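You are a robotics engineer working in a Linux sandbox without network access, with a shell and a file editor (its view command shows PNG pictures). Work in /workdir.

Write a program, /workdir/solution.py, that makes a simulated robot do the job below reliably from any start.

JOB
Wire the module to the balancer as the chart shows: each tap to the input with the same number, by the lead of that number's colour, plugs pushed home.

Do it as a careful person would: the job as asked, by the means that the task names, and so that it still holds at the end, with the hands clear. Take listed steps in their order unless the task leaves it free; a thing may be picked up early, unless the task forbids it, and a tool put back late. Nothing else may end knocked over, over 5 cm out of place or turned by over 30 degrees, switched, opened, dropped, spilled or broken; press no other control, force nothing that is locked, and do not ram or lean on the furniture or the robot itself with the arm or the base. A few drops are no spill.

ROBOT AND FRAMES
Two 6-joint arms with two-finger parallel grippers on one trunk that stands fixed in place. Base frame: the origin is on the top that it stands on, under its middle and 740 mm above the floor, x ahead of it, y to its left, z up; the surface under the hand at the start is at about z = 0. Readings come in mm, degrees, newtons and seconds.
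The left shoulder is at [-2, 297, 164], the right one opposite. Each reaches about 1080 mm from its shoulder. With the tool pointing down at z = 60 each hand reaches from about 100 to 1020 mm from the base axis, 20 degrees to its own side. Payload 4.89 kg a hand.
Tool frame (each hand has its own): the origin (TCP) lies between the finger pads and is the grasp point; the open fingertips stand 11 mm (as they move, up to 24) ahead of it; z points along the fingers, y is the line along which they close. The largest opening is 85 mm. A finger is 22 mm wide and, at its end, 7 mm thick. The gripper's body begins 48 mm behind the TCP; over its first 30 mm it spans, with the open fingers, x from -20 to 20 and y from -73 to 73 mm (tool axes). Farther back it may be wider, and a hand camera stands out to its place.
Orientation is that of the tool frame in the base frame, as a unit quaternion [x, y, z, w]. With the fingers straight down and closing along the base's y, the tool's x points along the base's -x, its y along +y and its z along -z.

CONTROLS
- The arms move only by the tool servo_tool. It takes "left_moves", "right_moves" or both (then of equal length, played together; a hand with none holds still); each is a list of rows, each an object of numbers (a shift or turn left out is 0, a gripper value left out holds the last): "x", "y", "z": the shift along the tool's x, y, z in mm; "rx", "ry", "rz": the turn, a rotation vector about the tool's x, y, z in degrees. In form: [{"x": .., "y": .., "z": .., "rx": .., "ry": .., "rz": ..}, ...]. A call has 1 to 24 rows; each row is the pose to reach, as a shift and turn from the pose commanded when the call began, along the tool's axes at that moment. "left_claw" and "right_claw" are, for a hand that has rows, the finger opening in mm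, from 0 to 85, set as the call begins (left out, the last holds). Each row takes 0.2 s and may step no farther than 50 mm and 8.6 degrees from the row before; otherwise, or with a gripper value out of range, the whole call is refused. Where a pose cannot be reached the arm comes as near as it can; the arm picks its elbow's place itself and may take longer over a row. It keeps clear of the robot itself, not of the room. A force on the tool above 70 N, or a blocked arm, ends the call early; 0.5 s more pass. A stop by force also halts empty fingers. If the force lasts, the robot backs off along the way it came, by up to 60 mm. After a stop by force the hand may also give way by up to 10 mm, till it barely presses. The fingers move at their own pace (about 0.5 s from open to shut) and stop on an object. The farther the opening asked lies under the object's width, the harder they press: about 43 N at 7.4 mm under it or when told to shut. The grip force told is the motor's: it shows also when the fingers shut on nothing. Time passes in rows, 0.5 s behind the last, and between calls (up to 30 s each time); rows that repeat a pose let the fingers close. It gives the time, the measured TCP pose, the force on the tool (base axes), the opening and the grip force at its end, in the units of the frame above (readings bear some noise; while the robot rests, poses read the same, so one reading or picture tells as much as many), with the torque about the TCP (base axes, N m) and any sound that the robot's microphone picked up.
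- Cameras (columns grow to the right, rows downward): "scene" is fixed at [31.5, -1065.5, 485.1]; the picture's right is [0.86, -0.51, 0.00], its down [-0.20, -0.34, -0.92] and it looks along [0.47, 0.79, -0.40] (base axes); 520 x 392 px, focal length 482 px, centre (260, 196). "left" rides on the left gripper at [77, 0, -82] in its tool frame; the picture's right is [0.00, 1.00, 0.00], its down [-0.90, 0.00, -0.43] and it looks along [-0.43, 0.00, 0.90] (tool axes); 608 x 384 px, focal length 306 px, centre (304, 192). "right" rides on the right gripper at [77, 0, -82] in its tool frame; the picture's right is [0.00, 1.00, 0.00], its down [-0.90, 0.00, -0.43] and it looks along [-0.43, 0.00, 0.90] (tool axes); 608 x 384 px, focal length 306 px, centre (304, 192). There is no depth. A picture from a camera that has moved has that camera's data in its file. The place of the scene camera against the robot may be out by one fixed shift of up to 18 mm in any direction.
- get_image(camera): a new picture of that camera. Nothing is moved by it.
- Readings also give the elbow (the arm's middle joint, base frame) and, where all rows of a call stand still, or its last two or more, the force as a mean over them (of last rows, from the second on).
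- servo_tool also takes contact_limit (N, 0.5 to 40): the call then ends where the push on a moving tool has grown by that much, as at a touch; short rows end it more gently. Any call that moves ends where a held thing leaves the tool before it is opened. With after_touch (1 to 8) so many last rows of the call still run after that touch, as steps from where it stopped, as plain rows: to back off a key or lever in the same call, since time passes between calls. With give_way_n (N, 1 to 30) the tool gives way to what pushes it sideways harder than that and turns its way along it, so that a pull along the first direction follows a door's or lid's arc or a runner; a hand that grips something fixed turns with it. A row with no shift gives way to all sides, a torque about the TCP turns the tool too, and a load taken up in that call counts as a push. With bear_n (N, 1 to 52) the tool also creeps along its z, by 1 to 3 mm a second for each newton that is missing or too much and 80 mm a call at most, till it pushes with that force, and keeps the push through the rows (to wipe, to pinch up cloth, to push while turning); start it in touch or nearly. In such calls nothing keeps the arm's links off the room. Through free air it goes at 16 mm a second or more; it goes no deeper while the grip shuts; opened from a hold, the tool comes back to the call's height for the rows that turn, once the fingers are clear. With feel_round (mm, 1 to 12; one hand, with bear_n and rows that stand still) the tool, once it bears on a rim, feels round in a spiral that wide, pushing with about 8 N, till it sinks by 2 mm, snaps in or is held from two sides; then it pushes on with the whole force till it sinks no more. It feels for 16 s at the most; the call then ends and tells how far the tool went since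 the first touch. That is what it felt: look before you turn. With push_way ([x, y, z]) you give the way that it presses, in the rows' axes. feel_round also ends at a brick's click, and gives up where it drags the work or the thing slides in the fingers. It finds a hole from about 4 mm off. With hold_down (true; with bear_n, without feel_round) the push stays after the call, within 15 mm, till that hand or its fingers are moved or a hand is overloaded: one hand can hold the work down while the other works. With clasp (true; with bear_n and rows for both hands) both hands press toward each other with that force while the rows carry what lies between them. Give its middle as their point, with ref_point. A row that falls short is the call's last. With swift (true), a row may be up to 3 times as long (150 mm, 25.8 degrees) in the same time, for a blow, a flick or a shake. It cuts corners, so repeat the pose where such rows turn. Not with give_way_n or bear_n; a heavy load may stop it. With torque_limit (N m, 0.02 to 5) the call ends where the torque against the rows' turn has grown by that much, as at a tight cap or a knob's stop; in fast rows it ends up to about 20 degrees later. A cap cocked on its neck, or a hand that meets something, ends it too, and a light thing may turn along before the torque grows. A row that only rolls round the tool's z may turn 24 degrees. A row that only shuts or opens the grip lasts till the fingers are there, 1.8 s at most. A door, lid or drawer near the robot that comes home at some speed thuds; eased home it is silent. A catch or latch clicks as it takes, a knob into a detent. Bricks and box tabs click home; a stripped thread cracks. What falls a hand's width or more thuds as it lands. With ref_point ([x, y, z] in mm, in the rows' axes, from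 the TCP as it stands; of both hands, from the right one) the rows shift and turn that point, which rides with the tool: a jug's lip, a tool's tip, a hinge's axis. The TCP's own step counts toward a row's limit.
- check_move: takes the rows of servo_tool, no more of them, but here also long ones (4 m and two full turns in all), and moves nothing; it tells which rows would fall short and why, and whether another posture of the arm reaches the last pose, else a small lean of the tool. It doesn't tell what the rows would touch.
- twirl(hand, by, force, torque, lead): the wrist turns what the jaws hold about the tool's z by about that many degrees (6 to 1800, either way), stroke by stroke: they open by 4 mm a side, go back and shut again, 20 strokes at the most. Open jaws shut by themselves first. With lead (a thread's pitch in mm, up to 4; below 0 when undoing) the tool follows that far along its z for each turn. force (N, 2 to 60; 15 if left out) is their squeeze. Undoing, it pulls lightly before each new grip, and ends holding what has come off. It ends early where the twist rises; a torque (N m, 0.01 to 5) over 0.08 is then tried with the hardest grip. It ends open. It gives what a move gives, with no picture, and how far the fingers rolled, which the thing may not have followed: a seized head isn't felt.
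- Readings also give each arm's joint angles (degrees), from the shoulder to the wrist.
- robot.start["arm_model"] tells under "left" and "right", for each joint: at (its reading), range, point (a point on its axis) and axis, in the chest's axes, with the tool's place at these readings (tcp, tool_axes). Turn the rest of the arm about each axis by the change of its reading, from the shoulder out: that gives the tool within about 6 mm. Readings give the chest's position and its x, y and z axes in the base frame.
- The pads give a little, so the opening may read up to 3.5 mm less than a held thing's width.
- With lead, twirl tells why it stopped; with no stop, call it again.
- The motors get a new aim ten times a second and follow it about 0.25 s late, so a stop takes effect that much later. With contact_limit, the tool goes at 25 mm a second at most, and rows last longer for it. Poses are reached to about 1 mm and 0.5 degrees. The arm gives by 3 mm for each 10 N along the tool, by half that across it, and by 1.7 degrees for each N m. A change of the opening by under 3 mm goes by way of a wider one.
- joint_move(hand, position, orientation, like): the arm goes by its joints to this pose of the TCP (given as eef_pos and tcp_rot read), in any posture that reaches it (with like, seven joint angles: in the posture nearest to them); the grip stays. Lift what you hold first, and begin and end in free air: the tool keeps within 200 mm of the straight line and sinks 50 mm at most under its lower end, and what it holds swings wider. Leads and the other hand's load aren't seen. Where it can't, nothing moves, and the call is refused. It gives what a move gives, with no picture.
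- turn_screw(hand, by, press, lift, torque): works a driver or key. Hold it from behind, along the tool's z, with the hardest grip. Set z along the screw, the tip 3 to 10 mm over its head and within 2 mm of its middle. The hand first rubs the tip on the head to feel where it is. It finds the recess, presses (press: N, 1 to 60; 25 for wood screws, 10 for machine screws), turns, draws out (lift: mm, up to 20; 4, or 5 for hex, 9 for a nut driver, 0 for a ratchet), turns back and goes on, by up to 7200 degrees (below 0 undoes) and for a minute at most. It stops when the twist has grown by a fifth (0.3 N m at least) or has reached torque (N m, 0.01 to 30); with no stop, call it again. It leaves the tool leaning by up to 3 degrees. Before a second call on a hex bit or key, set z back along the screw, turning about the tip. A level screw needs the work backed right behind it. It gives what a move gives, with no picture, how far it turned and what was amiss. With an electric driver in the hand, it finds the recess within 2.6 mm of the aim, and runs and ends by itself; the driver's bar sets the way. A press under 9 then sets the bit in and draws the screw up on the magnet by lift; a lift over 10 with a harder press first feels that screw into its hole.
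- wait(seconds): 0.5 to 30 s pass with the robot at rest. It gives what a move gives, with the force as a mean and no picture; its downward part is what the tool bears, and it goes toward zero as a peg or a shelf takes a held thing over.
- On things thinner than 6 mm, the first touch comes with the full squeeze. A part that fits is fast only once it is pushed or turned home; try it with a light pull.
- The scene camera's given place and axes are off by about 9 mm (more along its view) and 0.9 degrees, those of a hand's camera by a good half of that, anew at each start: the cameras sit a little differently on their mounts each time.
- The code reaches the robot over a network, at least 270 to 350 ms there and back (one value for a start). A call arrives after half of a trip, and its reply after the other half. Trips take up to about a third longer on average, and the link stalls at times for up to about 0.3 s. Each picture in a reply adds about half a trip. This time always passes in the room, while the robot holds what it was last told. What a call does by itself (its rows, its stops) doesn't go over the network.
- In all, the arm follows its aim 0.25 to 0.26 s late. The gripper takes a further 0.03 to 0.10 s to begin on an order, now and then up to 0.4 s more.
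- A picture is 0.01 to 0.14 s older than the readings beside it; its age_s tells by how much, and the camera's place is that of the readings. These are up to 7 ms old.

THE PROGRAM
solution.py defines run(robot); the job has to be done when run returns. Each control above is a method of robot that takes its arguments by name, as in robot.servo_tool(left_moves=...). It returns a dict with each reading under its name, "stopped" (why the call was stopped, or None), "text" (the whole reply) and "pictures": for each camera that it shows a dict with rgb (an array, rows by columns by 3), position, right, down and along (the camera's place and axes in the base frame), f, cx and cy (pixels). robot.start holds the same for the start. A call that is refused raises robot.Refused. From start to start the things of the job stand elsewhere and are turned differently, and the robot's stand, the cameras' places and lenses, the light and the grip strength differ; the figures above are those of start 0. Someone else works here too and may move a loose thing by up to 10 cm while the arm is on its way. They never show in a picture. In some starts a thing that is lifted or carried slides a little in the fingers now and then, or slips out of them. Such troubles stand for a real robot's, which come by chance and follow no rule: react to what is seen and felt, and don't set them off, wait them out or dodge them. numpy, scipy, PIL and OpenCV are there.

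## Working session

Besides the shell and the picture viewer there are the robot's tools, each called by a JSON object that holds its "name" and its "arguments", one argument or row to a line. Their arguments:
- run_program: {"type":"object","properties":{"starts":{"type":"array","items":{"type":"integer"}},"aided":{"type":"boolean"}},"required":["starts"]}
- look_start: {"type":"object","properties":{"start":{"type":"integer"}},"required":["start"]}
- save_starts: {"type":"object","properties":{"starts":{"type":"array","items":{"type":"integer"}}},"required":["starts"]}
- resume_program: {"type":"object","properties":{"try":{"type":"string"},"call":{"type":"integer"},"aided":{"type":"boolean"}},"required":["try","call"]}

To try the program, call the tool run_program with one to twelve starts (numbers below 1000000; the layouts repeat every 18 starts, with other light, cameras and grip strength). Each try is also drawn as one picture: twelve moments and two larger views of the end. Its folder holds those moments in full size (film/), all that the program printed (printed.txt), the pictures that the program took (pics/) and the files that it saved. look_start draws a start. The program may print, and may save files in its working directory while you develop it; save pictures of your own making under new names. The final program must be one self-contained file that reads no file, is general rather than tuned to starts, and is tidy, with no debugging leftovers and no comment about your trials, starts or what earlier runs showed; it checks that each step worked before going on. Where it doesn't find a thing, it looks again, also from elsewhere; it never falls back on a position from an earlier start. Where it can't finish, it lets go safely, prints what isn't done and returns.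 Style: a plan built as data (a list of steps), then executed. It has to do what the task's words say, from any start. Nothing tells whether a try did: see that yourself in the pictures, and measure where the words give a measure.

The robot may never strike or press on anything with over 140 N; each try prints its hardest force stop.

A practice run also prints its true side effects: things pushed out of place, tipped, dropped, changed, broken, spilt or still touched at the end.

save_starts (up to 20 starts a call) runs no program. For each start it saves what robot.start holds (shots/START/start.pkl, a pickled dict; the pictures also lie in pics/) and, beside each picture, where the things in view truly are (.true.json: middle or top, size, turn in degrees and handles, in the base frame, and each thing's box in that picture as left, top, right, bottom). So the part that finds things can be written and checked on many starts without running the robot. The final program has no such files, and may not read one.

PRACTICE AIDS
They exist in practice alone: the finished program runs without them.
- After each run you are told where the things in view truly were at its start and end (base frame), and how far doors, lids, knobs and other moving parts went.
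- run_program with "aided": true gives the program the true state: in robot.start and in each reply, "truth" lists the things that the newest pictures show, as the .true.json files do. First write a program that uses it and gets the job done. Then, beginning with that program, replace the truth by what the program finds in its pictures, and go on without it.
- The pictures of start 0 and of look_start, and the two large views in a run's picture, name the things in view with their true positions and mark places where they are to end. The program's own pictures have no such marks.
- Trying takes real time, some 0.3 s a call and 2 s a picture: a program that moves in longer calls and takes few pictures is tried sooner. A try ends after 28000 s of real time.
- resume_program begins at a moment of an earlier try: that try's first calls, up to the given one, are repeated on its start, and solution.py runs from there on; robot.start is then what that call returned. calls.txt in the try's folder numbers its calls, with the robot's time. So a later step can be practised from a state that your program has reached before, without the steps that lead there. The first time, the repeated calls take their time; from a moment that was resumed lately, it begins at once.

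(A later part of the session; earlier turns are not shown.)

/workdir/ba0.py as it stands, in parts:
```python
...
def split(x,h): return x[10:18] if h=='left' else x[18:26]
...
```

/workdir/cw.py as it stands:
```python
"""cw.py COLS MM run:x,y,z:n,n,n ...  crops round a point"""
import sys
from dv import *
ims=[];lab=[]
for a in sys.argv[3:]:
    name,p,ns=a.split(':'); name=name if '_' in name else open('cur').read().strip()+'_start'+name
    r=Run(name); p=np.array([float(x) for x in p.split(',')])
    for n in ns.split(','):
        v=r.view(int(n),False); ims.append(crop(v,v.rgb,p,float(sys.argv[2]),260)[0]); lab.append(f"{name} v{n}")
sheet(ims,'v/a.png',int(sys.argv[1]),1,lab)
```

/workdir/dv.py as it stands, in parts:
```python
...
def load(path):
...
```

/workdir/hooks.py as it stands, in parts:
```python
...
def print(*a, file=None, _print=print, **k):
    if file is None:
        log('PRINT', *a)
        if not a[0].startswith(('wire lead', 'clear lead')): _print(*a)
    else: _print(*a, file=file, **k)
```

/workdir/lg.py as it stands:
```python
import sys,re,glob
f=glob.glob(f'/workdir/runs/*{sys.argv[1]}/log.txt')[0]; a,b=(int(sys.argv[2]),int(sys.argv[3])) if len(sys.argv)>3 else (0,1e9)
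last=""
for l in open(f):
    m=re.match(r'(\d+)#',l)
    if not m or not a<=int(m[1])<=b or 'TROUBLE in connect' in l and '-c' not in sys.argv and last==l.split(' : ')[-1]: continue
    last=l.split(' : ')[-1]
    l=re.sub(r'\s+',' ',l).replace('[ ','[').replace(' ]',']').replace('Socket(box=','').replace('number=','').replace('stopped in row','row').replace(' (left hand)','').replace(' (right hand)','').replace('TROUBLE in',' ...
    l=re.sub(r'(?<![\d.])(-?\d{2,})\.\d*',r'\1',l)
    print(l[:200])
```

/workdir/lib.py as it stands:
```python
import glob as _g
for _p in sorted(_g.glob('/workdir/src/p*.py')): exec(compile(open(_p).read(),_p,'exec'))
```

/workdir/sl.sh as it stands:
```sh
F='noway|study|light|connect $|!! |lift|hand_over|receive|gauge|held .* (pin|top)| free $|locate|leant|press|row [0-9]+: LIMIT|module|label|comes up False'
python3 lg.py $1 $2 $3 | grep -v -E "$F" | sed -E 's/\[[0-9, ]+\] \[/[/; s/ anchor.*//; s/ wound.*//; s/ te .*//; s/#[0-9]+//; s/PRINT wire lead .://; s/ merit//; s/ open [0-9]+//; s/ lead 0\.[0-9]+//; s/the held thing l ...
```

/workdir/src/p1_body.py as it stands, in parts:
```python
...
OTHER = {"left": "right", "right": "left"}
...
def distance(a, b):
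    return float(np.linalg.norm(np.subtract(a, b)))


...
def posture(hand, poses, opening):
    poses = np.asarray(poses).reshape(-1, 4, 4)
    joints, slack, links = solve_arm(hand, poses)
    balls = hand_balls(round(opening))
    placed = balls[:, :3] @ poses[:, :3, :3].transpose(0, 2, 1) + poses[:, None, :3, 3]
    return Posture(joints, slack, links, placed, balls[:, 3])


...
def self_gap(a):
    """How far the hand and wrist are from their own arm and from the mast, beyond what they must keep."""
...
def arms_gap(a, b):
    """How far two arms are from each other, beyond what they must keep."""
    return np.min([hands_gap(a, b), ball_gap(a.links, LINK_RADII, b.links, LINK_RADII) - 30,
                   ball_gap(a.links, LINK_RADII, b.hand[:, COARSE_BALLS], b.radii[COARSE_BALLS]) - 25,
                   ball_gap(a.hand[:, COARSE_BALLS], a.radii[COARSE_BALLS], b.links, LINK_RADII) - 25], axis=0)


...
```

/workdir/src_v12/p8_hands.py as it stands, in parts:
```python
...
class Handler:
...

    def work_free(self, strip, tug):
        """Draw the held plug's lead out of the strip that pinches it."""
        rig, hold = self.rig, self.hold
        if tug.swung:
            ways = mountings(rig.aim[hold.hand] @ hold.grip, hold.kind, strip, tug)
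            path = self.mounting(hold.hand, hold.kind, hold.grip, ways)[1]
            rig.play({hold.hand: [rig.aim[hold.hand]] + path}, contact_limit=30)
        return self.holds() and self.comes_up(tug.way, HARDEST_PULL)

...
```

```bash
cd /workdir && cat src/p7_grasp.py
```

```text
# ---------------------------------------------------------------- grasps

TIP = fingertip(0)
WIDTHS = {"top": (11.3, 14.0), "pin": (2.6, 5.2), "body": (10.5, 19.0), "lead": (0.7, 7.5),
          "sides": (11.3, 16.0), "length": (45.0, 52.0), "ends": (29.0, 36.0)}
OPENINGS, SHUT_TO = {"sides": 26, "length": 58, "ends": 40}, {"sides": 4, "length": 40, "ends": 22}
GRID = (np.indices((12, 12)).reshape(2, -1).T - 5.5) / 6
FACES = {kind: [np.insert(GRID, axis, side, axis=1) * BODY for side in (-1, 1)] for kind, axis in (("sides", 1), ("ends", 2))}
FACES["length"] = [FACES["ends"][0], np.insert(4 * GRID, 2, PIN_TIP, axis=1)]
Grasp = namedtuple("Grasp", "merit kind hand T opening")
Course = namedtuple("Course", "far_end start bend")
Clutter = namedtuple("Clutter", "points own sure")


def clutter(views, T, colour, reach):
    """Points on leads and other plugs within reach of this plug, which have its colour, and which of those are sure."""
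    shape = (reach + 1, reach + 1, reach // 3 + 15)
    corner = np.array([T[0, 3] - reach, T[1, 3] - reach, max(T[2, 3] - shape[2], 2)])
    cells = np.indices(shape, np.int16).reshape(3, -1).T
    parts = [Box(T, 2 * BODY + 2), Box(T @ pose([0, 0, 25]), [6, 6, 21])]
    for view in views:
        painted = view.shares[..., :BACKDROP].max(axis=2) > 50
        cells = np.vstack([some[view.sample(painted, view.project(corner + 2 * some)) | ~view.sees(corner + 2 * some, 0)]
                           for some in np.array_split(cells, len(cells) // 50000 + 1)])
    alive, votes = np.ones((len(cells), 8), bool), np.zeros((len(cells), 8), np.int8)
    for view in views:
        points = corner + 2 * cells
        shares = view.shares[..., :8].copy()
        shares[..., PAINT_INDEX["yellow"]] += view.shares[..., PAINT_INDEX["gold"]]
        shares = cv2.morphologyEx(shares, cv2.MORPH_OPEN, np.ones((3, 3), np.uint8))
        pixels = view.project(points)
        body, pin = (part.hit(view.eye, points - view.eye)[0] for part in parts)
        seen = view.sees(points, 0) & (np.minimum(body, pin) > 1)
        alive &= ~seen[:, None] | (view.sample(shares, pixels) > 100)
        telling = np.tile(seen[:, None], 8)
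        telling[:, PAINT_INDEX["white"]] &= np.isinf(view.sample(view.known_depth, pixels))
        telling[:, PAINT_INDEX["yellow"]] &= np.isinf(pin)
        telling[:, PAINT_INDEX[colour]] &= np.isinf(body)
        cells, alive, votes = (a[alive.any(axis=1)] for a in (cells, alive, votes + telling))
    points = corner + 2.0 * cells
    alive &= (votes >= 2) & (np.min([part.gap(points) for part in parts], axis=0) > 2)[:, None]
    for flags in alive.T:
        grid = np.zeros(shape, bool)
        grid[tuple(cells[flags].T)] = True
        lumps = ndimage.label(grid, np.ones((3, 3, 3)))[0][tuple(cells[flags].T)]
        flags[flags] = np.bincount(lumps)[lumps] >= 16
    kept, own = alive.any(axis=1), alive[:, PAINT_INDEX[colour]]
    return Clutter(points[kept], own[kept], (own & (votes[:, PAINT_INDEX[colour]] >= 3))[kept])


def lead_course(T, near, far_end):
    """Where the plug's lead ends, its bearing a little way from the plug, and the angle between the two."""
    here, way, lead = carry(T, LEAD_ROOT), T[:3, 0], near.points[near.own]
    for _ in range(7):
        offsets = lead - here
        lengths = np.linalg.norm(offsets, axis=1)
        ahead = offsets[(lengths > 6) & (lengths < 14) & (offsets @ way > 0.4 * lengths)]
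        if len(ahead) >= 3:
            here, way = here + ahead.mean(axis=0), unit(ahead.mean(axis=0))
    run = (here - T[:3, 3] + 50 * way) * [1, 1, 0]
    start = bearing(run) if np.linalg.norm(run) > 25 else heading(T)
    if far_end is None:
        far_end = T[:3, 3] + turn(UP, start) @ [250, 0, 0]
    return Course(far_end, start, wrapped(start - bearing(far_end - T[:3, 3])))


def reaching(point, z, x, depth):
    """The tool pose whose fingertips reach this far past the point."""
    return pose(point + (depth - TIP) * unit(z), frame(z, x))


def top_grips(pitches=(0,), depths=(24,)):
    """Grips from behind on the narrow sides of the body, as tool poses in the plug's frame."""
    return [reaching(np.array([0, 0, depth - 11 * abs(np.sin(np.radians(pitch))) - BODY[2]]), turn([0, 1, 0], pitch) @ UP,
                     np.array([side, 0.0, 0.0]), 0) for side in (-1, 1) for pitch in pitches for depth in depths]


def off_the_mat(tool, opening):
    """The tool pose, drawn back as far as it takes for the fingertips to clear the mat, and how far that is."""
    lowest = carry(tool, finger_points(opening))[:, 2].min()
    by = max(0.9 - lowest, 0) / max(-tool[2, 2], 0.1)
    return backed(tool, by), by


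def grasp_options(T):
    """Ways to take a plug, as (kind, tool pose, opening, cost)."""
    pin, options = T[:3, 2], []
    for grip in top_grips((0, -16, 16, -32, 32), (24, 18, 14)):
        cost = 2.5 * (grip[0, 0] > 0) + 5 * abs(grip[0, 2]) + 0.2 * abs(grip[2, 3] + 16)
        options += [("top", T @ grip, opening, cost + 0.2 * (23 - opening)) for opening in (23, 19)]
    if abs(pin[2]) < 0.8:
        square, upright = frame(pin, -UP)[:, 0], np.degrees(np.arcsin(pin[2]))
        for roll, pitch in itertools.product((0, -12, 12, -25, 25, -40, 40), (0, upright, -14, 14, -28, 28)):
            z = turn(pin, roll) @ turn(np.cross(pin, square), pitch) @ square
            for along, depth, opening in itertools.product((30.5, 32.5), (3.5, 7), (17, 11)):
                tool, _ = off_the_mat(reaching(carry(T, [0, 0, along]), z, -pin, depth), opening)
                held = carry(inverse(tool) @ T, PIN_POINTS)
                hold = np.sort(np.minimum(TIP - held[:, 2], 5) * (np.abs(held[:, 0]) < 11.5))[-4:]
                if hold.min() > 1.6:
                    options.append(("pin", tool, opening, 6 + 0.04 * abs(pitch) + 0.5 * (along - 30.5) - 0.8 * hold.mean()
                                    + 0.25 * (17 - opening)))
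    for axis, along, side, lean in itertools.product((0, 1), (0, -9), (-1, 1), (0, -30, 30)):
        if abs(T[2, axis]) < 0.6 and (axis, along) != (0, 0):
            z = turn(T[:3, axis], lean) @ frame(T[:3, axis], -UP)[:, 0]
            tool, by = off_the_mat(reaching(carry(T, [0, 0, along]), z, side * np.cross(T[:3, axis], z), 5), 25)
            options += [("body", backed(tool, more), 25, 11 + 0.3 * (by + more)) for more in (0, 3) if by + more < 6]
    return options


def lead_options(T, near, anchor, leaning):
    """Ways to take a plug by its lead, not far along that, and well away from the anchor of its other end."""
    leans = [-UP] + [turn(UP, yaw) @ turn([0, 1, 0], 28) @ -UP for yaw in range(0, 360, 90) if leaning]
    lead, options = near.points[near.sure], []
    stops = np.vstack([carry(T, LEAD_ROOT), lead[np.unique(lead // 9, axis=0, return_index=True)[1]]])
    hops = np.linalg.norm(stops[:, None] - stops, axis=2)
    for point, along in zip(stops[1:], dijkstra(hops * np.where(hops < 20, 1, 2.5), indices=0)[1:]):
        piece = lead[np.linalg.norm(lead - point, axis=1) < 9]
        if len(piece) >= 10 and (anchor is None or distance(point, anchor) > 75):
            point = piece.mean(axis=0)
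            _, extent, (way, *_) = np.linalg.svd(piece - point, full_matrices=False)
            if extent[1] < 0.55 * extent[0]:
                for side, z, (depth, opening) in itertools.product((-1, 1), leans, ((12, 19), (12, 13), (7, 13))):
                    if abs(z @ way) < 0.8:
                        tool, by = off_the_mat(reaching(point, z, side * way, depth), opening)
                        options.append(("lead", tool, opening, 12.5 + 0.05 * along - 0.22 * (depth - by) - 0.1 * (opening - 13)))
    return options


def face_options(T, kind, places, least):
    """Ways to close on two opposite faces of a plug, covering at least these shares of them.

    The places are those of the fingertips: how far aside of the second face's middle, and how far past it."""
    faces, options = carry(T, FACES[kind]), []
    first, second = faces.mean(axis=1)
    square, tip = unit(second - first), fingertip(distance(first, second))
    for closing in [square] + [turn(axis, by) @ square for axis in (UP, np.cross(UP, square)) for by in (-11, 11)]:
        middle = second + closing * ((first - second) @ closing) / 2
        for lean, side, (aside, depth) in itertools.product(range(-48, 49, 12), (-1, 1), places):
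            z = turn(closing, lean) @ frame(closing, -UP)[:, 0]
            x = side * np.cross(closing, z)
            tool = reaching(middle + aside * x, z, x, depth + TIP - tip)
            local = carry(inverse(tool), faces)
            cover = np.mean((np.abs(local[..., 0]) < 11) & (local[..., 2] < tip), axis=1)
            if all(cover > least) and carry(tool, finger_points(round(distance(first, second))))[:, 2].min() > 0:
                options.append((kind, tool, OPENINGS[kind], 90 * (1 - closing @ square) - 25 * min(*cover, 0.75) + 5 * (kind != "sides")))
    return options


def freeing_options(T, off=0.0):
    """Ways to take a plug whose boot points into a strip: by its narrow sides, by its whole length, or by its body's ends.

    If it lies some way off from this pose, then only by its sides, for that grip turns it into place."""
    sides = face_options(T, "sides", list(itertools.product((0, -4, 4), (1, 4, 7, 10))), 0.42)
    if off:
        return [(kind, tool, opening + round(2 * off), cost + 0.2 * off) for kind, tool, opening, cost in sides]
    return (sides + face_options(T, "length", list(itertools.product((0, -3.5, 3.5, -7, 7, -9, 9), (4, 7))), (0.3, 0.7))
            + face_options(T, "ends", [(aside, -2) for aside in (0, -4, 4, -7, 7, -10, 10)], 0.16))


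@functools.cache
def finger_points(opening):
    """Points on the outside of both fingers (tool frame)."""
    cells = np.array(list(itertools.product((-1, 0, 1), (-1, 1), (-0.3, 0.3, 0.7, 1))))
    points = np.vstack([middle + cells * size / 2 for middle, size in list(finger_blocks(opening))[:2]])
    return np.vstack([points, points * [1, -1, 1]])


def rank_grasps(rig, T, options, near, most=300):
    """Those of the ways to take this plug that the hands can make amid the clutter near it, the best first."""
    things = [solid for solid in rig.solids if solid.gap(T[:3, 3]) < 200]
    plug = carry(T, np.vstack([np.mgrid[-1:1.1:0.5, -1:1.1:0.5, -1:1.1:0.25].reshape(3, -1).T * BODY, BOOT_POINTS[:4]]))
    rated = []
    apart = ~near.own | (Box(T @ pose([12, 0, BOOT_AT]), [16, 4, 4]).gap(near.points) > 5)
    points, own = near.points[apart], near.own[apart]
    for kind, tool, opening, cost in options:
        slant = np.degrees(np.arccos(np.clip(-tool[2, 2], -1, 1)))
        fingers = carry(tool, finger_points(opening))
        room = min([thing.gap(fingers).min() for thing in things] + [9])
        if slant > 52 or fingers[:, 2].min() < 0.6 or room < 0.8:
            continue
        back = inverse(tool)
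        widths = {"pin": (4, opening), "lead": (4, opening), "sides": (opening,)}.get(kind, ())
        if any(hand_gap(carry(back, plug), width).min() < 1.2 + (kind == "pin") for width in widths):
            continue
        local = carry(back, points)
        local, same = (a[(np.abs(local[:, 0]) < 19) & (local[:, 2] < TIP + 4)] for a in (local, own))
        if kind == "lead":
            local = local[~same | (np.abs(local[:, 1]) > 5)]
        gaps = np.sort(np.append(hand_gap(local, opening), [9] * 5))
        caught = (np.abs(local[:, 0]) < 11.5) & (np.abs(local[:, 1]) < opening / 2) & (local[:, 2] < TIP - 0.5)
        caught &= np.abs(local[:, 1]) > SHUT_TO.get(kind, 0) / 2 + 2 * (kind in ("length", "ends")) - 0.1
        merit = np.clip(gaps[4], 0, 3) + 1.2 * min(room, 3) - cost - 0.07 * slant
        merit -= np.hypot(7 * min(np.sum(gaps < 0) / 25, 1.5), 13 * min(caught.sum() / 16, 1))
        rated.append((merit, kind, tool, opening))
    rated = sorted(rated, key=lambda option: -option[0])
    grasps = []
    for hand, kind in itertools.product(HANDS, WIDTHS):
        best = [option for option in rated if option[1] == kind][:most]
        if best:
            tools = np.array([option[2] for option in best])
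            opening = OPENINGS.get(kind, 20)
            clear = np.all([rig.gap(hand, tools @ pose([0, 0, -by]), opening, -1) > 0 for by in (0, 25, 60)], axis=0)
            far = 0.004 * distance(T[:3, 3], SHOULDER * [1, -SIDE[hand], 0])
            grasps += [Grasp(merit - far, kind, hand, tool, opening)
                       for (merit, _, tool, opening), ok in zip(best, clear) if ok]
    return sorted(grasps, key=lambda grasp: -grasp.merit)
```

```bash
cd /workdir && python3 cw.py 5 55 77:177,-262,12:40,41,42,43,44,45,57,58,59,336,337,338,357,358,359,367,368,369,397,402; python3 lg.py 035_start85 2640 3320 | cut -c1-130 | grep -v "LIMIT\|press [mb]" | tail -42;  python3 lg.py 035_start89 3030 3200 | cut -c1-130 | grep -v "LIMIT" | tail -22; grep -n "balancer', number=3" runs/035_start89/log.txt | cut -c1-100
```

```text
2938#1371 choice [315, 316, 317] -16 pin True 
2956#1380 choice [315, 316, 317, 318, 319] -15 lead False 
2956#1380 seize lead right merit -15 open 13 slant 28 wound 59 57 anchor [449 -7.2 116] 
2974#1386 lift 
2976#1387 put_down [542 -192 3.] 
2999#1391 locate ===== yellow [balancer] stuck None pinches 0 redo 0 
3003#1395 module False [0. 0. 0.] 
3003#1395 find_module_again 
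3005#1397 label 322 [0. 0. 0.] 
3005#1397 study [542 -192 7.] 
3017#1405 fit yellow [323, 324, 325] [556 -193 6.2] q 0.75 lead 0.08 pin z 0.03 boot z 0.02 root 38 
3017#1405 connect yellow balancer, 4) 
3017#1405 choice [323, 324, 325] -8.06 pin True 
3029#1413 choice [323, 324, 325, 326, 327] -7.29 pin True 
3029#1413 seize pin right merit -7.29 open 11 slant 12 wound 78 29 anchor [449 -7.2 116] 
3047#1422 lift 
3049#1423 hand_over 
3063#1425 receive [444 -240 185] 
3068#1429 held yellow pin [328, 329] q 0.35 tip [0.3 0.3 -0.9] deg 9.35 
3077#1435 light 13 0.1 
3081#1438 insert balancer, 4) 
3108#1444 held yellow top [330, 331] q 0.23 tip [-0.9 -0.9 -0.] deg 1.86 
3129#1450 gauge True 1.33 sweep 0 
3136#1454 pushed 0.5 snap 1 F 1.0 boot -54 winding -57 view 
3139#1456 find_module_again 
3143#1459 label 332 [0. 0. 0.5] 
3297#1542 clear ===== 1 
3297#1542 clear ===== 2 
3297#1542 clear ===== 3 
3297#1542 clear ===== 4 
3297#1542 clear ===== 8 
3297#1542 clear ===== 7 
3297#1542 clear ===== 6 
3297#1542 clear ===== 5 
3297#1542 locate ===== white [balancer] stuck None pinches 0 redo 0 
3300#1546 module False [0. 0. 0.] 
3300#1546 find_module_again 
3304#1548 label 335 [0. 0. 0.5] 
3304#1548 study [405 -254 7.] 
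3318#1556 fit white [336, 337, 338] [409 -250 6.2] q 0.73 lead 0.08 pin z -0.0 boot z 0.11 root 68 
3318#1556 connect white balancer, 7) 
3318#1556 choice [336, 337, 338] -6.72 pin True 
3112#1558 press balancer, 7) -0.57 
3123#1563 press module, 0) -0.37 
3130#1567 press module, 1) -0.47 
3144#1574 press module, 2) 0.67 
3152#1579 press module, 3) 0.77 
3159#1583 press module, 4) 0.47 
3167#1588 press module, 5) 0.57 
3178#1594 press module, 6) 0.87 
3186#1599 press module, 7) 0.77 
3192#1603 clear ===== 1 
3192#1603 clear ===== 2 
3192#1603 clear ===== 3 
3192#1603 clear ===== 4 
3192#1603 clear ===== 8 
3192#1603 clear ===== 7 
3192#1603 clear ===== 6 
3192#1603 clear ===== 5 
3192#1603 locate ===== orange [balancer] stuck None pinches 0 redo 0 
3196#1607 module False [0. 0. 0.] 
3196#1607 find_module_again 
3198#1609 label 344 [0. 0. 0.] 
3198#1609 study [193 -126 59] 
210:1325#671 connect orange Socket(box='balancer', number=3)
223:1413#712 connect orange Socket(box='balancer', number=3)
231:1464#735 insert Socket(box='balancer', number=3)
537:3076#1538 press Socket(box='balancer', number=3) -12.87 MISSING
576:3215#1618 connect orange Socket(box='balancer', number=3)
584:3261#1641 insert Socket(box='balancer', number=3)
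599:3358#1687 press Socket(box='balancer', number=3) -0.37 
```

View /workdir/v/a.png

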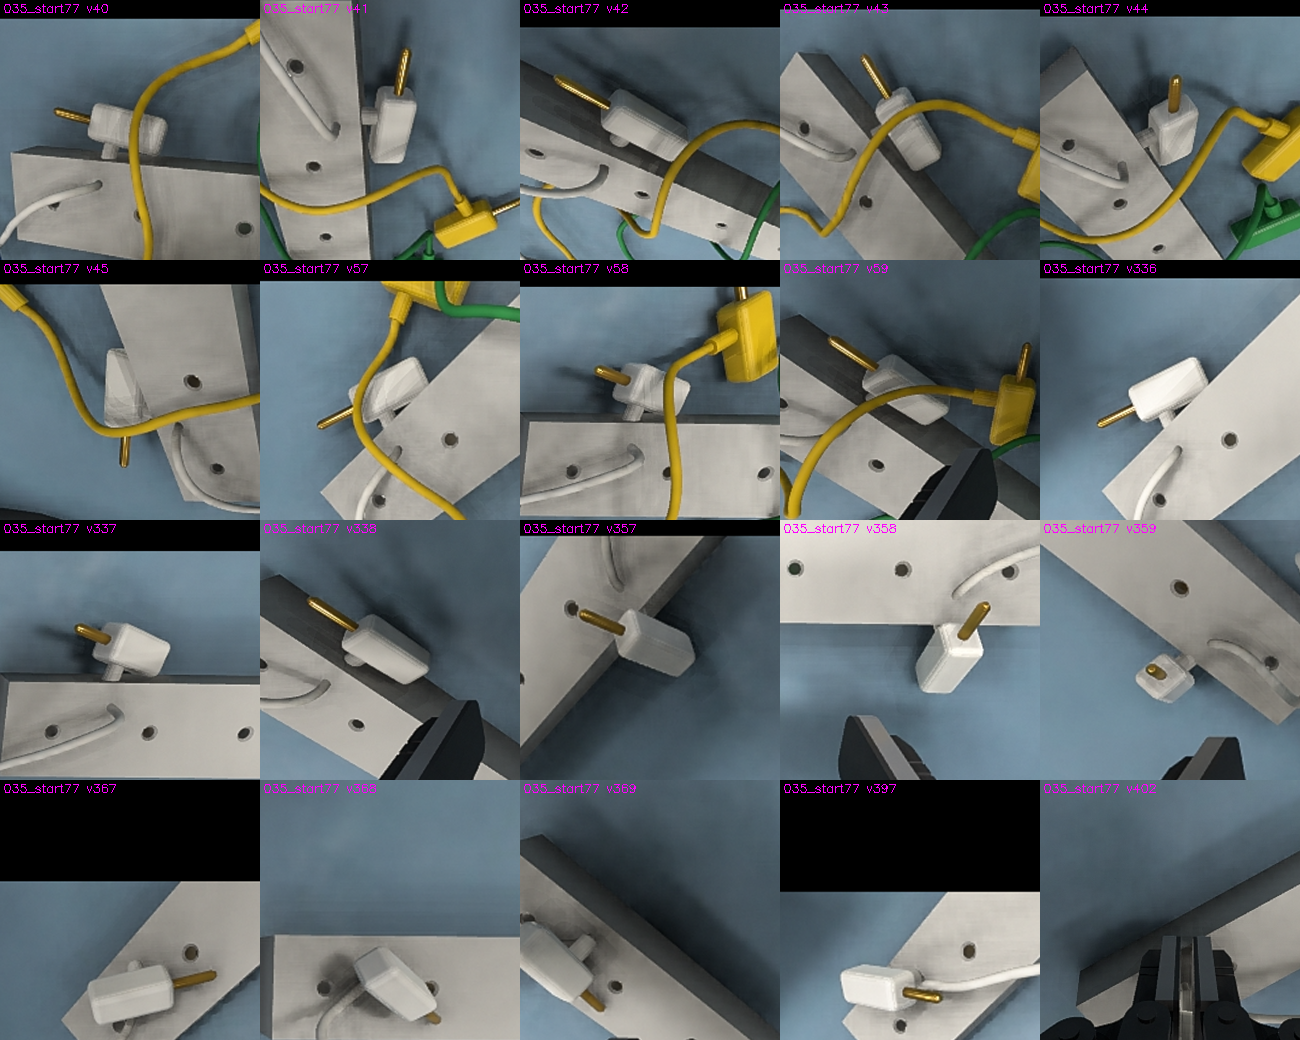

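```bash
cd /workdir && for s in 85 89; do echo == $s; python3 lg.py 035_start$s | grep -B4 -A2 "pop" | cut -c1-140 | tail -50; done; python3 lg.py 035_start89 1464 1530 | cut -c1-120; grep -h "heard" runs/035_start*/log.txt | sed 's/.*heard: //; s/ stopped.*//; s/ row.*//' | sort | uniq -c
```

```text
== 85
1988#940 put_down [402 -276 3.] 
1992#941 . r [315 -167 132] F [-2.2, 2.1, -3.8] w 2.0 row 3: LIMIT 
1992#941 !! put_down : the right hand was stopped on its way 
1992#941 put_down [402 -276 3.] 
2009#942 . r [413 -319 102] F [1.2, 0.7, 0.7] w 2.0 heard: pop, thud 
2015#945 !! connect : the right hand was stopped on its way 
2015#945 PRINT wire lead 6: the right hand was stopped on its way 
== 89
1748#879 !! hand_over : the plug slipped in the left hand 
1748#879 PRINT wire lead 4: the plug slipped in the left hand 
1748#879 give_up 
1750#881 locate ===== orange [module] stuck None pinches 0 redo 0 
1755#883 . r [432 -218 399] F [-0.7, -1.0, 0.4] w 21 heard: pop 
1760#887 module False [0. 0. 0.] 
1760#887 find_module_again 
1464#735 insert balancer, 3) 
1484#740 held orange top [176, 177] q 0.41 tip [0.9 0.2 0.2] deg 0.95 
1487#741 . l [75 -38 218] F [-0.8, 0.2, 0.1] w 85 left hand out of reach, approached as far as the arm can: row 4 (row 4
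1488#742 . l [77 -40 226] F [0.0, 0.0, 0.6] w 85 left hand out of reach, approached as far as the arm can: row 1 (row 1:
1491#743 . l [-41 -115 488] F [-0.1, 0.6, 0.6] w 85 left hand out of reach, approached as far as the arm can: row 8 (row
1501#746 . r [211 -35 104] F [1.3, 0.0, 0.7] w 12 row 6: LIMIT 
1502#747 gauge True 1.5 sweep 0 
1509#751 . r [224 -35 87] F [-0.7, 0.0, 2.1] w 12 heard: snap row 8: LIMIT 
1509#751 pushed 0.2 snap 1 F 2.1 boot 54 winding -5 view 
1512#753 locate ===== orange [module] stuck None pinches 0 redo 0 
1516#757 module False [0. 0. 0.] 
1516#757 find_module_again 
1520#760 label 180 None 
1522#762 label 181 [-0.1 1. 0.] 
1522#762 study [273 119 7.] 
     27 pop
      1 pop, thud
    197 snap
      6 thud
```

```bash
cd /workdir && for r in 034_start55 034_start59 033_start23 033_start19 033_start1 ; do echo "== $r"; python3 lg.py $r | grep -E "seize (sides|ends|length)|work_free|comes up|SLIP|fit (white|green) .*root -?[0-4]\.|LIMIT" | awk '/seize (sides|ends|length)/{p=1} p' | grep -E "seize (sides|ends|length)|work_free|comes up True|SLIP" | sed -E 's/#[0-9]+//; s/ open.*//; s/ F \[.*\] w/ w/; s/F \[.*//; s/the held thing left the tool/SLIP/; s/work_free/wf/; s/merit //' | cut -c1-75 | head -48| paste -sd'|' | sed 's/|\([0-9]* seize\)/\n\1/g'; done; python3 lg.py 035_start77 3880 4300 | grep -v "fit\|study\|locate" | cut -c1-120 | grep -A7 "free white"
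```

```text
== 034_start55
1896 seize ends right 2.89|1915 wf [-16 8.5 7.3] [0. 0. 1.] 0 True 31 
1971 seize sides right 10
2125 seize sides right 12
2159 seize sides right 13
2192 seize sides right 12|2211 wf [-14 9.2 6.9] [0.9 0. 0.4] 0 True 12 
2234 seize ends left -0.71|2261 wf [-16 7.7 8.9] [0. 0. 1.] 90 True 32 
2292 seize sides left 12|2315 wf [-19 4.6 7.5] [-0.7 -0. 0.7] 0 True 13 
2345 seize length right 14|2366 wf [-16 2.9 7.5] [0.7 0. 0.7] 0 True 50 
2816 seize length right 10|2836 comes up True w 50 
== 034_start59
889 seize length left 11|904 wf [-14 -43 5.7] [0. 0. 1.] 0 True 50 
1017 seize ends right -14|1041 wf [-15 -44 9.6] [0.9 0. 0.4] 0 True 32 
1088 seize length right -2.89|1108 wf [-15 -43 8.8] [0.9 0. 0.4] 0 False 50 
1144 seize ends left -11|1160 wf [-15 -42 10] [0. 0. 1.] 0 True 32 
1202 seize ends right -1.31
1251 seize length right -2.68|1270 wf [-15 -42 8.6] [0. 0. 1.] 90 True 50 
1310 seize sides left 2.63
1363 seize sides left -0.05|1379 wf [-12 -38 6.6] [0.7 0. 0.7] 0 True 13 
== 033_start23
82 seize length left 11|98 wf [-14 -44 5.2] [0. 0. 1.] 0 49 
142 seize length right -2.96|162 wf [-15 -44 7.2] [0. 0. 1.] 90 50 
202 seize length right 0.67|221 wf [-16 -43 8.] [0. 0. 1.] 0 50 
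261 seize sides left 10|276 wf [-14 -42 9.] [-0.7 -0. 0.7] 0 13 
315 seize length right 10
366 seize sides left -11|384 wf [-14 -42 6.5] [0. 0. 1.] 90 13 
465 seize sides left -2.98|484 wf [-13 -43 9.6] [0. -0.7 0.7] 0 12 
544 seize sides left -4.59|561 wf [-13 -40 8.3] [0.7 0. 0.7] 0 13 
605 seize sides right 7.13|624 wf [-14 -38 7.1] [-0.9 -0. 0.4] 0 13 
674 seize sides right 9.12|699 wf [-12 -39 7.] [-0. 0.9 0.4] 0 13 
746 seize length left -4.7|770 wf [-16 -39 14] [0. 0. 1.] 90 50 
818 seize length left -1.36
884 seize length left -5.86|902 wf [-17 -37 10] [0.9 0. 0.4] 0 50 
977 seize length left 12|997 wf [-15 -39 10] [0. 0. 1.] 0 50 
== 033_start19
52 seize ends right -10
80 seize ends right 5.52|98 wf [-15 9. 6.9] [0. 0. 1.] 90 31 
126 seize ends left 3.8|150 wf [-15 8.5 10] [0. 0. 1.] 0 32 
184 seize sides right 15|201 wf [-16 7.5 5.5] [-0.7 -0. 0.7] 0 13 
237 seize sides right 18|262 wf [-17 6.4 4.1] [-0. 0.7 0.7] 0 13 
296 seize ends right 2.33|311 wf [-18 1.6 7.7] [0. 0. 1.] 90 32 
348 seize sides right 14|368 wf [-17 2.5 9.8] [0. -0.7 0.7] 0 13 
411 seize length left 13
448 seize sides left 12
488 seize sides left 12
536 seize sides left 11|564 wf [-17 1. 10] [0. 0. 1.] 90 13 
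626 seize sides right 13|642 wf [-17 0.9 9.7] [0. -0.9 0.4] 0 13 
683 seize length right 9.99|700 wf [-10 -1.1 4.3] [0.9 0. 0.4] 0 50 
== 033_start1
56 seize ends right -8.59|70 wf [-14 10 8.2] [0. 0. 1.] 0 32 
107 seize sides right 12|121 wf [-16 10 10] [0. 0. 1.] 90 13 
178 seize length left 9.68|205 wf [-18 3.3 6.9] [0. 0. 1.] 0 50 
252 seize ends right 4.14|266 wf [-15 -0.8 8.] [-0.7 -0. 0.7] 0 32 
3888#1778 free white tug 18 
3888#1778 seize sides left merit 14 open 30 slant 19 wound 165 31 anchor [429 -251 40] 
3919#1787 . l [199 -284 58] F [-4.4, 3.8, -0.8] w 13 row 4: LIMIT 
3920#1788 comes up False w 13 
3920#1788 work_free [-12 -39 9.4] [0.9 -0. 0.4] 0 False 13 F [-9.8 4.4 8.8] 
3926#1789 . l [247 -286 74] F [0.5, 0.0, 0.7] w 4.9 row 23: the held thing left the tool 
3926#1789 comes up False w 4.9 
3944#1797 . l [245 -182 246] F [0.1, -0.3, -1.0] w 85 left hand out of reach, approached as far as the arm can: row 19 (
--
4168#1901 free white tug 19 
4168#1901 seize sides right merit 23 open 26 slant 15 wound 159 23 anchor [419 -79 116] 
4200#1912 . r [214 -272 55] F [-2.6, 1.1, -3.1] w 13 row 3: LIMIT 
4201#1913 comes up False w 13 
4201#1913 work_free [-5.2 -38 10] [0. 0. 1.] 0 True 13 F [-1.9 -2. -2.7] 
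4208#1915 . r [203 -274 65] F [0.4, -0.7, -6.4] w 13 row 12: LIMIT 
4209#1916 comes up False w 13 
4219#1921 clear ===== 1 
--
4247#1934 free white tug 20 
4247#1934 seize sides left merit 17 open 65 slant 12 wound -45 140 anchor [419 -79 116] 
4290#1944 . l [187 -268 52] F [0.1, 0.1, 0.5] w 4.2 heard: thud 
4290#1945 shut left sides 4.2 view 402 
4297#1947 !! seize : the fingers shut to 4.2 mm 
4297#1947 !! free : the fingers shut to 4.2 mm 
4297#1947 PRINT wire lead 8: the fingers shut to 4.2 mm 
```

```bash
cd /workdir && python3 lg.py 035_start82 2795 3130 | cut -c1-150 | head -60; python3 lg.py 035_start74 1100 1135 | cut -c1-220
```

```text
2799#1350 light 15 6.1 
2799#1351 shut right top 15 view 309 
2807#1356 light 15 4.3 
2817#1359 !! receive : the plug slipped in the right hand 
2817#1359 !! hand_over : the plug slipped in the right hand 
2817#1359 PRINT wire lead 6: the plug slipped in the right hand 
2817#1359 give_up 
2825#1361 . r [296 -242 57] F [0.5, -0.7, 0.3] w 1.6 right hand out of reach, approached as far as the arm can: row 7 (row 7: the arm would meet the r
2827#1363 . r [295 -264 78] F [0.7, -0.2, -0.3] w 24 right hand out of reach, approached as far as the arm can: row 2 (row 2: the arm would meet the r
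2827#1363 locate ===== green [module] stuck None pinches 0 redo 0 
2830#1365 . r [296 -264 78] F [-0.3, -0.9, 0.1] w 24 right hand out of reach, approached as far as the arm can: row 1 (row 1: the arm would meet the r
2832#1366 . r [296 -264 78] F [0.6, 0.5, -0.1] w 24 right hand out of reach, approached as far as the arm can: row 1 (row 1: the arm would meet the ro
2833#1367 . r [296 -264 78] F [0.2, -0.2, -0.6] w 24 right hand out of reach, approached as far as the arm can: row 1 (row 1: the arm would meet the r
2834#1368 . r [296 -264 78] F [0.5, 0.2, 0.0] w 24 right hand out of reach, approached as far as the arm can: row 1 (row 1: the arm would meet the rob
2835#1369 . r [296 -264 78] F [0.4, 0.2, -0.1] w 24 right hand out of reach, approached as far as the arm can: row 1 (row 1: the arm would meet the ro
2836#1370 . r [296 -264 78] F [0.4, 0.4, -0.5] w 24 right hand out of reach, approached as far as the arm can: row 1 (row 1: the arm would meet the ro
2837#1371 . r [296 -264 78] F [0.2, -0.3, 0.1] w 24 right hand out of reach, approached as far as the arm can: row 1 (row 1: the arm would meet the ro
2838#1372 . r [296 -264 78] F [-0.7, -0.1, -0.2] w 24 right hand out of reach, approached as far as the arm can: row 1 (row 1: the arm would meet the 
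2839#1373 . r [296 -264 78] F [0.0, -0.2, -0.1] w 24 right hand out of reach, approached as far as the arm can: row 1 (row 1: the arm would meet the r
2840#1374 . r [296 -264 78] F [0.1, -0.2, 0.5] w 24 right hand out of reach, approached as far as the arm can: row 1 (row 1: the arm would meet the ro
2841#1375 . r [296 -264 78] F [-0.4, -0.1, -0.1] w 24 right hand out of reach, approached as far as the arm can: row 1 (row 1: the arm would meet the 
2842#1376 . r [296 -264 78] F [-0.2, -0.5, -0.6] w 24 right hand out of reach, approached as far as the arm can: row 1 (row 1: the arm would meet the 
2843#1377 . r [296 -264 78] F [0.2, 0.5, 0.2] w 24 right hand out of reach, approached as far as the arm can: row 1 (row 1: the arm would meet the rob
2844#1378 . r [296 -264 78] F [0.7, 0.1, 0.6] w 24 right hand out of reach, approached as far as the arm can: row 1 (row 1: the arm would meet the rob
2845#1379 . r [296 -264 78] F [0.1, 1.0, 0.4] w 24 right hand out of reach, approached as far as the arm can: row 1 (row 1: the arm would meet the rob
2846#1380 . r [296 -264 78] F [-0.1, 0.4, -1.0] w 24 right hand out of reach, approached as far as the arm can: row 1 (row 1: the arm would meet the r
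2847#1381 . r [296 -264 78] F [-0.7, 0.3, -0.3] w 24 right hand out of reach, approached as far as the arm can: row 1 (row 1: the arm would meet the r
2848#1382 . r [296 -264 78] F [-0.3, -0.3, 0.1] w 24 right hand out of reach, approached as far as the arm can: row 1 (row 1: the arm would meet the r
2849#1383 . r [296 -264 78] F [-0.6, -0.5, 0.4] w 24 right hand out of reach, approached as far as the arm can: row 1 (row 1: the arm would meet the r
2857#1389 study [324 -265 7.] 
2858#1390 . r [295 -264 78] F [-0.6, -0.3, -0.4] w 24 right hand out of reach, approached as far as the arm can: row 1 (row 1: the arm would meet the 
2862#1392 . r [296 -264 78] F [0.5, 0.6, 0.1] w 24 right hand out of reach, approached as far as the arm can: row 1 (row 1: the arm would meet the rob
2863#1393 . r [296 -264 78] F [0.0, 0.3, 0.0] w 24 right hand out of reach, approached as far as the arm can: row 1 (row 1: the arm would meet the rob
2864#1394 . r [296 -264 78] F [-0.3, 0.5, -1.1] w 24 right hand out of reach, approached as far as the arm can: row 1 (row 1: the arm would meet the r
2865#1395 . r [296 -264 78] F [0.9, -0.1, 0.8] w 24 right hand out of reach, approached as far as the arm can: row 1 (row 1: the arm would meet the ro
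2866#1396 . r [296 -264 78] F [-0.9, -0.1, 0.3] w 24 right hand out of reach, approached as far as the arm can: row 1 (row 1: the arm would meet the r
2867#1397 . r [296 -264 78] F [-0.1, -0.2, 0.1] w 24 right hand out of reach, approached as far as the arm can: row 1 (row 1: the arm would meet the r
2868#1398 . r [296 -264 78] F [0.9, 0.4, -0.3] w 24 right hand out of reach, approached as far as the arm can: row 1 (row 1: the arm would meet the ro
2870#1399 . r [296 -264 78] F [0.2, -0.3, -0.4] w 24 right hand out of reach, approached as far as the arm can: row 1 (row 1: the arm would meet the r
2871#1400 . r [296 -264 78] F [-0.1, 1.1, 0.2] w 24 right hand out of reach, approached as far as the arm can: row 1 (row 1: the arm would meet the ro
2872#1401 . r [296 -264 78] F [-0.6, -0.8, -0.2] w 24 right hand out of reach, approached as far as the arm can: row 1 (row 1: the arm would meet the 
2873#1402 . r [296 -264 78] F [-0.5, -0.8, 0.1] w 24 right hand out of reach, approached as far as the arm can: row 1 (row 1: the arm would meet the r
2874#1403 . r [296 -264 78] F [0.3, 0.1, 0.3] w 24 right hand out of reach, approached as far as the arm can: row 1 (row 1: the arm would meet the rob
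2875#1404 . r [296 -264 78] F [-0.2, 0.6, 0.1] w 24 right hand out of reach, approached as far as the arm can: row 1 (row 1: the arm would meet the ro
2876#1405 . r [296 -264 78] F [-0.1, -0.4, 0.6] w 24 right hand out of reach, approached as far as the arm can: row 1 (row 1: the arm would meet the r
2877#1406 . r [296 -264 78] F [0.3, -0.4, 0.3] w 24 right hand out of reach, approached as far as the arm can: row 1 (row 1: the arm would meet the ro
2878#1407 . r [296 -264 78] F [-0.8, 0.1, 0.1] w 24 right hand out of reach, approached as far as the arm can: row 1 (row 1: the arm would meet the ro
2879#1408 . r [296 -264 78] F [0.9, 0.4, 0.7] w 24 right hand out of reach, approached as far as the arm can: row 1 (row 1: the arm would meet the rob
2880#1409 . r [296 -264 78] F [0.0, 0.8, -0.6] w 24 right hand out of reach, approached as far as the arm can: row 1 (row 1: the arm would meet the ro
2881#1410 . r [296 -264 78] F [-0.9, 0.4, 0.0] w 24 right hand out of reach, approached as far as the arm can: row 1 (row 1: the arm would meet the ro
2882#1411 . r [296 -264 78] F [0.4, -0.3, -0.2] w 24 right hand out of reach, approached as far as the arm can: row 1 (row 1: the arm would meet the r
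2884#1412 . r [296 -264 78] F [-1.0, 0.2, 0.4] w 24 right hand out of reach, approached as far as the arm can: row 1 (row 1: the arm would meet the ro
2885#1413 . r [296 -264 78] F [-0.2, 0.2, 0.1] w 24 right hand out of reach, approached as far as the arm can: row 1 (row 1: the arm would meet the ro
2886#1414 . r [296 -264 78] F [-0.8, 0.7, 0.7] w 24 right hand out of reach, approached as far as the arm can: row 1 (row 1: the arm would meet the ro
2887#1415 . r [296 -264 78] F [0.4, -0.4, -0.1] w 24 right hand out of reach, approached as far as the arm can: row 1 (row 1: the arm would meet the r
2888#1416 . r [296 -264 78] F [0.7, 0.7, 0.7] w 24 right hand out of reach, approached as far as the arm can: row 1 (row 1: the arm would meet the rob
2889#1417 . r [296 -264 78] F [0.0, -0.3, 0.4] w 24 right hand out of reach, approached as far as the arm can: row 1 (row 1: the arm would meet the ro
2890#1418 . r [296 -264 78] F [-0.8, -0.5, -0.2] w 24 right hand out of reach, approached as far as the arm can: row 1 (row 1: the arm would meet the 
2891#1419 . r [296 -264 78] F [0.1, 0.1, -0.7] w 24 right hand out of reach, approached as far as the arm can: row 1 (row 1: the arm would meet the ro
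2892#1420 . r [296 -264 78] F [-1.1, 0.5, -0.6] w 24 right hand out of reach, approached as far as the arm can: row 1 (row 1: the arm would meet the r
1102#493 insert balancer, 1) 
1122#497 . l [109 -89 756] F [0.6, -1.0, 0.6] w 21 left hand out of reach, approached as far as the arm can: row 16 (row 16: the arm would meet the robots body; short by 37 mm and 1.0 degrees) 
1122#497 noway left [196 -121 144] from [109 -89 756] 
1124#498 . l [91 -85 752] F [0.9, 0.1, 0.8] w 21 left hand out of reach, approached as far as the arm can: row 1 (row 1: the arm would meet the robots body; short by 44 mm and 8.0 degrees) 
1125#499 . l [91 -85 752] F [0.8, 0.4, -0.6] w 21 left hand out of reach, approached as far as the arm can: row 1 (row 1: the arm would meet the robots body; short by 40 mm and 13 degrees) 
1125#499 noway left [192 -121 102] from [92 -86 751] 
1126#500 . l [77 -101 754] F [-1.3, 0.0, -0.3] w 21 left hand out of reach, approached as far as the arm can: row 1 (row 1: the arm would meet the robots body; short by 33 mm and 7.0 degrees) 
1127#501 . l [77 -101 754] F [0.0, 0.0, 0.1] w 21 left hand out of reach, approached as far as the arm can: row 1 (row 1: the arm would meet the robots body; short by 70 mm and 9.0 degrees) 
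1127#501 noway left [182 -180 120] from [77 -101 754] 
1129#502 . l [77 -101 754] F [0.6, 0.0, -0.9] w 21 left hand out of reach, approached as far as the arm can: row 1 (row 1: the arm would meet the robots body; short by 65 mm and 7.0 degrees) 
1130#503 . l [77 -101 754] F [-0.3, -0.2, 0.1] w 21 left hand out of reach, approached as far as the arm can: row 1 (row 1: the arm would meet the robots body; short by 66 mm and 4.0 degrees) 
1130#503 noway left [262 -26 165] from [77 -101 754] 
1130#503 held brown top [127] q 0.39 tip [-5.9 0.7 -0.2] deg 8.65 Exception ignored on flushing sys.stdout:
BrokenPipeError: [Errno 32] Broken pipe
```

```bash
cd /workdir && cat > t63.py <<'E'
from dv import *
import re,glob
np.set_printoptions(precision=0,suppress=True,linewidth=200)
rows=[]
for f in sorted(glob.glob('runs/035_*/reach.pkl')):
    D=[]
    with open(f,'rb') as g:
        while True:
            try: D.append(pickle.load(g))
            except EOFError: break
    last=None
    for d in D:
        t=[x for x in d['text'] if 'out of reach' in x][0]; h='left' if t.startswith('left') else 'right'; T=d['at'][h]
        if last is not None and last[0]==h and distance(last[1],T[:3,3])<30 and d['t']-last[2]<60: rows[-1][-1]+=1; last=(h,T[:3,3],d['t']); continue
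        last=(h,T[:3,3],d['t']); a=posture(h,T,d['w'][h]); o=posture(OTHER[h],d['at'][OTHER[h]],d['w'][OTHER[h]])
        why=re.search(r'\(row \d+: ([^;)]*)',t)
        rows.append([f.split('/')[1][-2:],int(d['t']),h[0],T[:3,3],a.joints[0],int(self_gap(a)[0]),int(arms_gap(a,o)[0]),int(d['w'][h]),(why[1] if why else t)[-14:],1])
print(len(rows))
for r in rows:
    if r[-1]>1 or r[4][0]<50: print(*r)
E
python3 t63.py
```

```text
71
74 483 r [ 305. -375.  110.] [ -9. -41. 158. 135. 103.  34.] 14 411 85 e robot's body 1
74 1028 r [ 17. 140. 116.] [ 79.  11. 124. 156.  86. 170.] 28 28 85 e robot's body 2
74 1122 l [109. -89. 757.] [ 85.  -0.  52.  94. 126.  18.] 106 232 21 e robot's body 7
74 2815 r [ 846. -312.  515.] [-17.  29.  47.  92.  36. -69.] 178 8 85  the other arm 1
74 3846 r [ 278. -591.  118.] [-78. -51. 159. 125.  79. -28.] 8 248 85 e robot's body 1
75 1019 l [259. 341.  70.] [-16. -44. 158. 116.  91. 163.] 17 383 23 e robot's body 2
77 606 l [ 237. -252.   85.] [ 64.  34.  85. 119.  90. 146.] 142 6 85  the other arm 2
77 860 r [402. 214. 288.] [ 42.  51.  25.  43.  64. -55.] 123 10 85  the other arm 1
77 1080 l [260. 360. 155.] [ 20. -46. 159. 130. 127. -31.] 14 404 85 e robot's body 1
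77 2542 l [211. 451. 250.] [ 26. -44. 148.  71. 160. -77.] 28 72 84 e robot's body 1
77 2596 r [ 285. -324.   35.] [-10. -24. 159. 135.  90. -18.] 12 420 19 e robot's body 2
77 3944 l [ 245. -183.  247.] [ 64.  17.  86. 107.  98. -12.] 134 0 85  the other arm 3
80 528 l [308. 374. 104.] [ -8. -38. 158. 137. 103.  36.] 14 407 85 e robot's body 1
80 1398 l [348. 341. 114.] [-18. -40. 159. 139.  83. -17.] 13 369 85 e robot's body 1
80 1595 l [ 22. 409. 544.] [ 41. -32.  86.   1. 115.  91.] 27 273 84 e robot's body 1
80 2481 r [ 303. -336.  460.] [ 37. -29. 111.  65. 153. -97.] 76 95 85 e robot's body 1
80 2484 r [ 322. -240.  367.] [ 50. -17. 117.  75. 154.  27.] 52 28 85 e robot's body 1
81 225 r [ 275. -348.  105.] [  1. -44. 159. 129. 106.  48.] 14 409 85 e robot's body 1
81 1573 l [ 25. 433. 620.] [ 35. -31.  67.  -2. 121. 120.] 11 337 85 e robot's body 1
81 1838 r [ 642. -129.  817.] [ 33.  24.  42. 158. 151.  91.] 88 181 85 e robot's body 1
81 2727 r [ 261. -440.   80.] [ -34.  -46.  159.  118.   99. -122.] 16 297 23 e robot's body 2
82 545 l [172. 188.  37.] [ 19. -27. 159. 128.  79. 163.] 12 353 16 e robot's body 4
82 1281 l [  50. -192.  553.] [ 77.  -8.  99. 154.  87.  64.] 106 8 22  the other arm 2
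82 1296 l [118. 472. 416.] [-10. -30. 113.  18. 136.  54.] 32 210 84 e robot's body 1
82 1599 r [ 606. -400.  674.] [  9.  -0.  74. 119. 146.  64.] 105 194 85 e robot's body 1
82 2063 l [ 119. -269.   53.] [  71.   33.   96.  138.   82. -131.] 124 -1 3  the other arm 5
82 2183 r [ 305. -427.   32.] [-35. -23. 159. 135.  90. -45.] 12 238 19 e robot's body 2
82 2824 r [ 296. -242.   57.] [ -34.  -24.  159.  106.   53. -138.] 10 103 1 e robot's body 1
82 2827 r [ 296. -264.   79.] [ -40.  -29.  156.   94.   56. -143.] -5 112 24 e robot's body 186
83 53 l [205. 288.  86.] [ 28. -40. 159. 123. 111. -14.] 10 338 85 e robot's body 1
83 572 l [236. 304.  70.] [ -7. -47. 158. 113.  89. 144.] 12 407 23 e robot's body 2
83 589 l [207. 292.  87.] [ 27. -41. 159. 123. 111. -14.] 9 379 85 e robot's body 3
83 605 l [236. 302.  65.] [ -1. -41. 159. 119.  93. -31.] 6 406 23 e robot's body 2
83 846 r [ 422. -206.  219.] [ 40.   3. 120. 110. 146.  53.] 103 55 85 e robot's body 1
83 1759 r [ 260. -342.   67.] [ -19.  -44.  158.  114.   89. -105.] 7 363 23 e robot's body 2
84 466 l [302. 563.  61.] [-87. -28. 156. 114.  65. -29.] -3 126 25 e robot's body 1
84 941 l [240. 703. 278.] [-45.  -5. 117.  74. 149.  41.] 78 433 85 e robot's body 1
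84 969 l [237. 590. 331.] [-28. -41. 138. 110. 147.  36.] 56 327 85 e robot's body 1
84 1397 l [258. 497. 108.] [-38. -48. 159. 124. 107.  50.] 13 278 85 e robot's body 1
87 235 r [207. 217. 118.] [ 80.  32.  99. 142. 133. -17.] 57 5 26  the other arm 3
87 1226 l [285. 370. 115.] [ -8. -48. 158. 127. 102.  40.] 15 411 85 e robot's body 3
87 3175 r [ 215. -216.   36.] [ 32. -17. 159. 148. 101. -27.] 9 368 11 e robot's body 4
89 226 r [ 246. -226.  110.] [ 26. -38. 159. 141. 100. 114.] 12 349 85 e robot's body 1
89 681 l [313. 383. 105.] [-10. -38. 158. 138. 102.  32.] 14 401 85 e robot's body 1
89 1487 l [ 76. -38. 219.] [ 78.  -8. 122. 128. 102.  44.] 23 48 85 e robot's body 2
89 1874 r [ 294. -368.  110.] [ -7. -44. 158. 132. 103.  36.] 14 409 85 e robot's body 1
```

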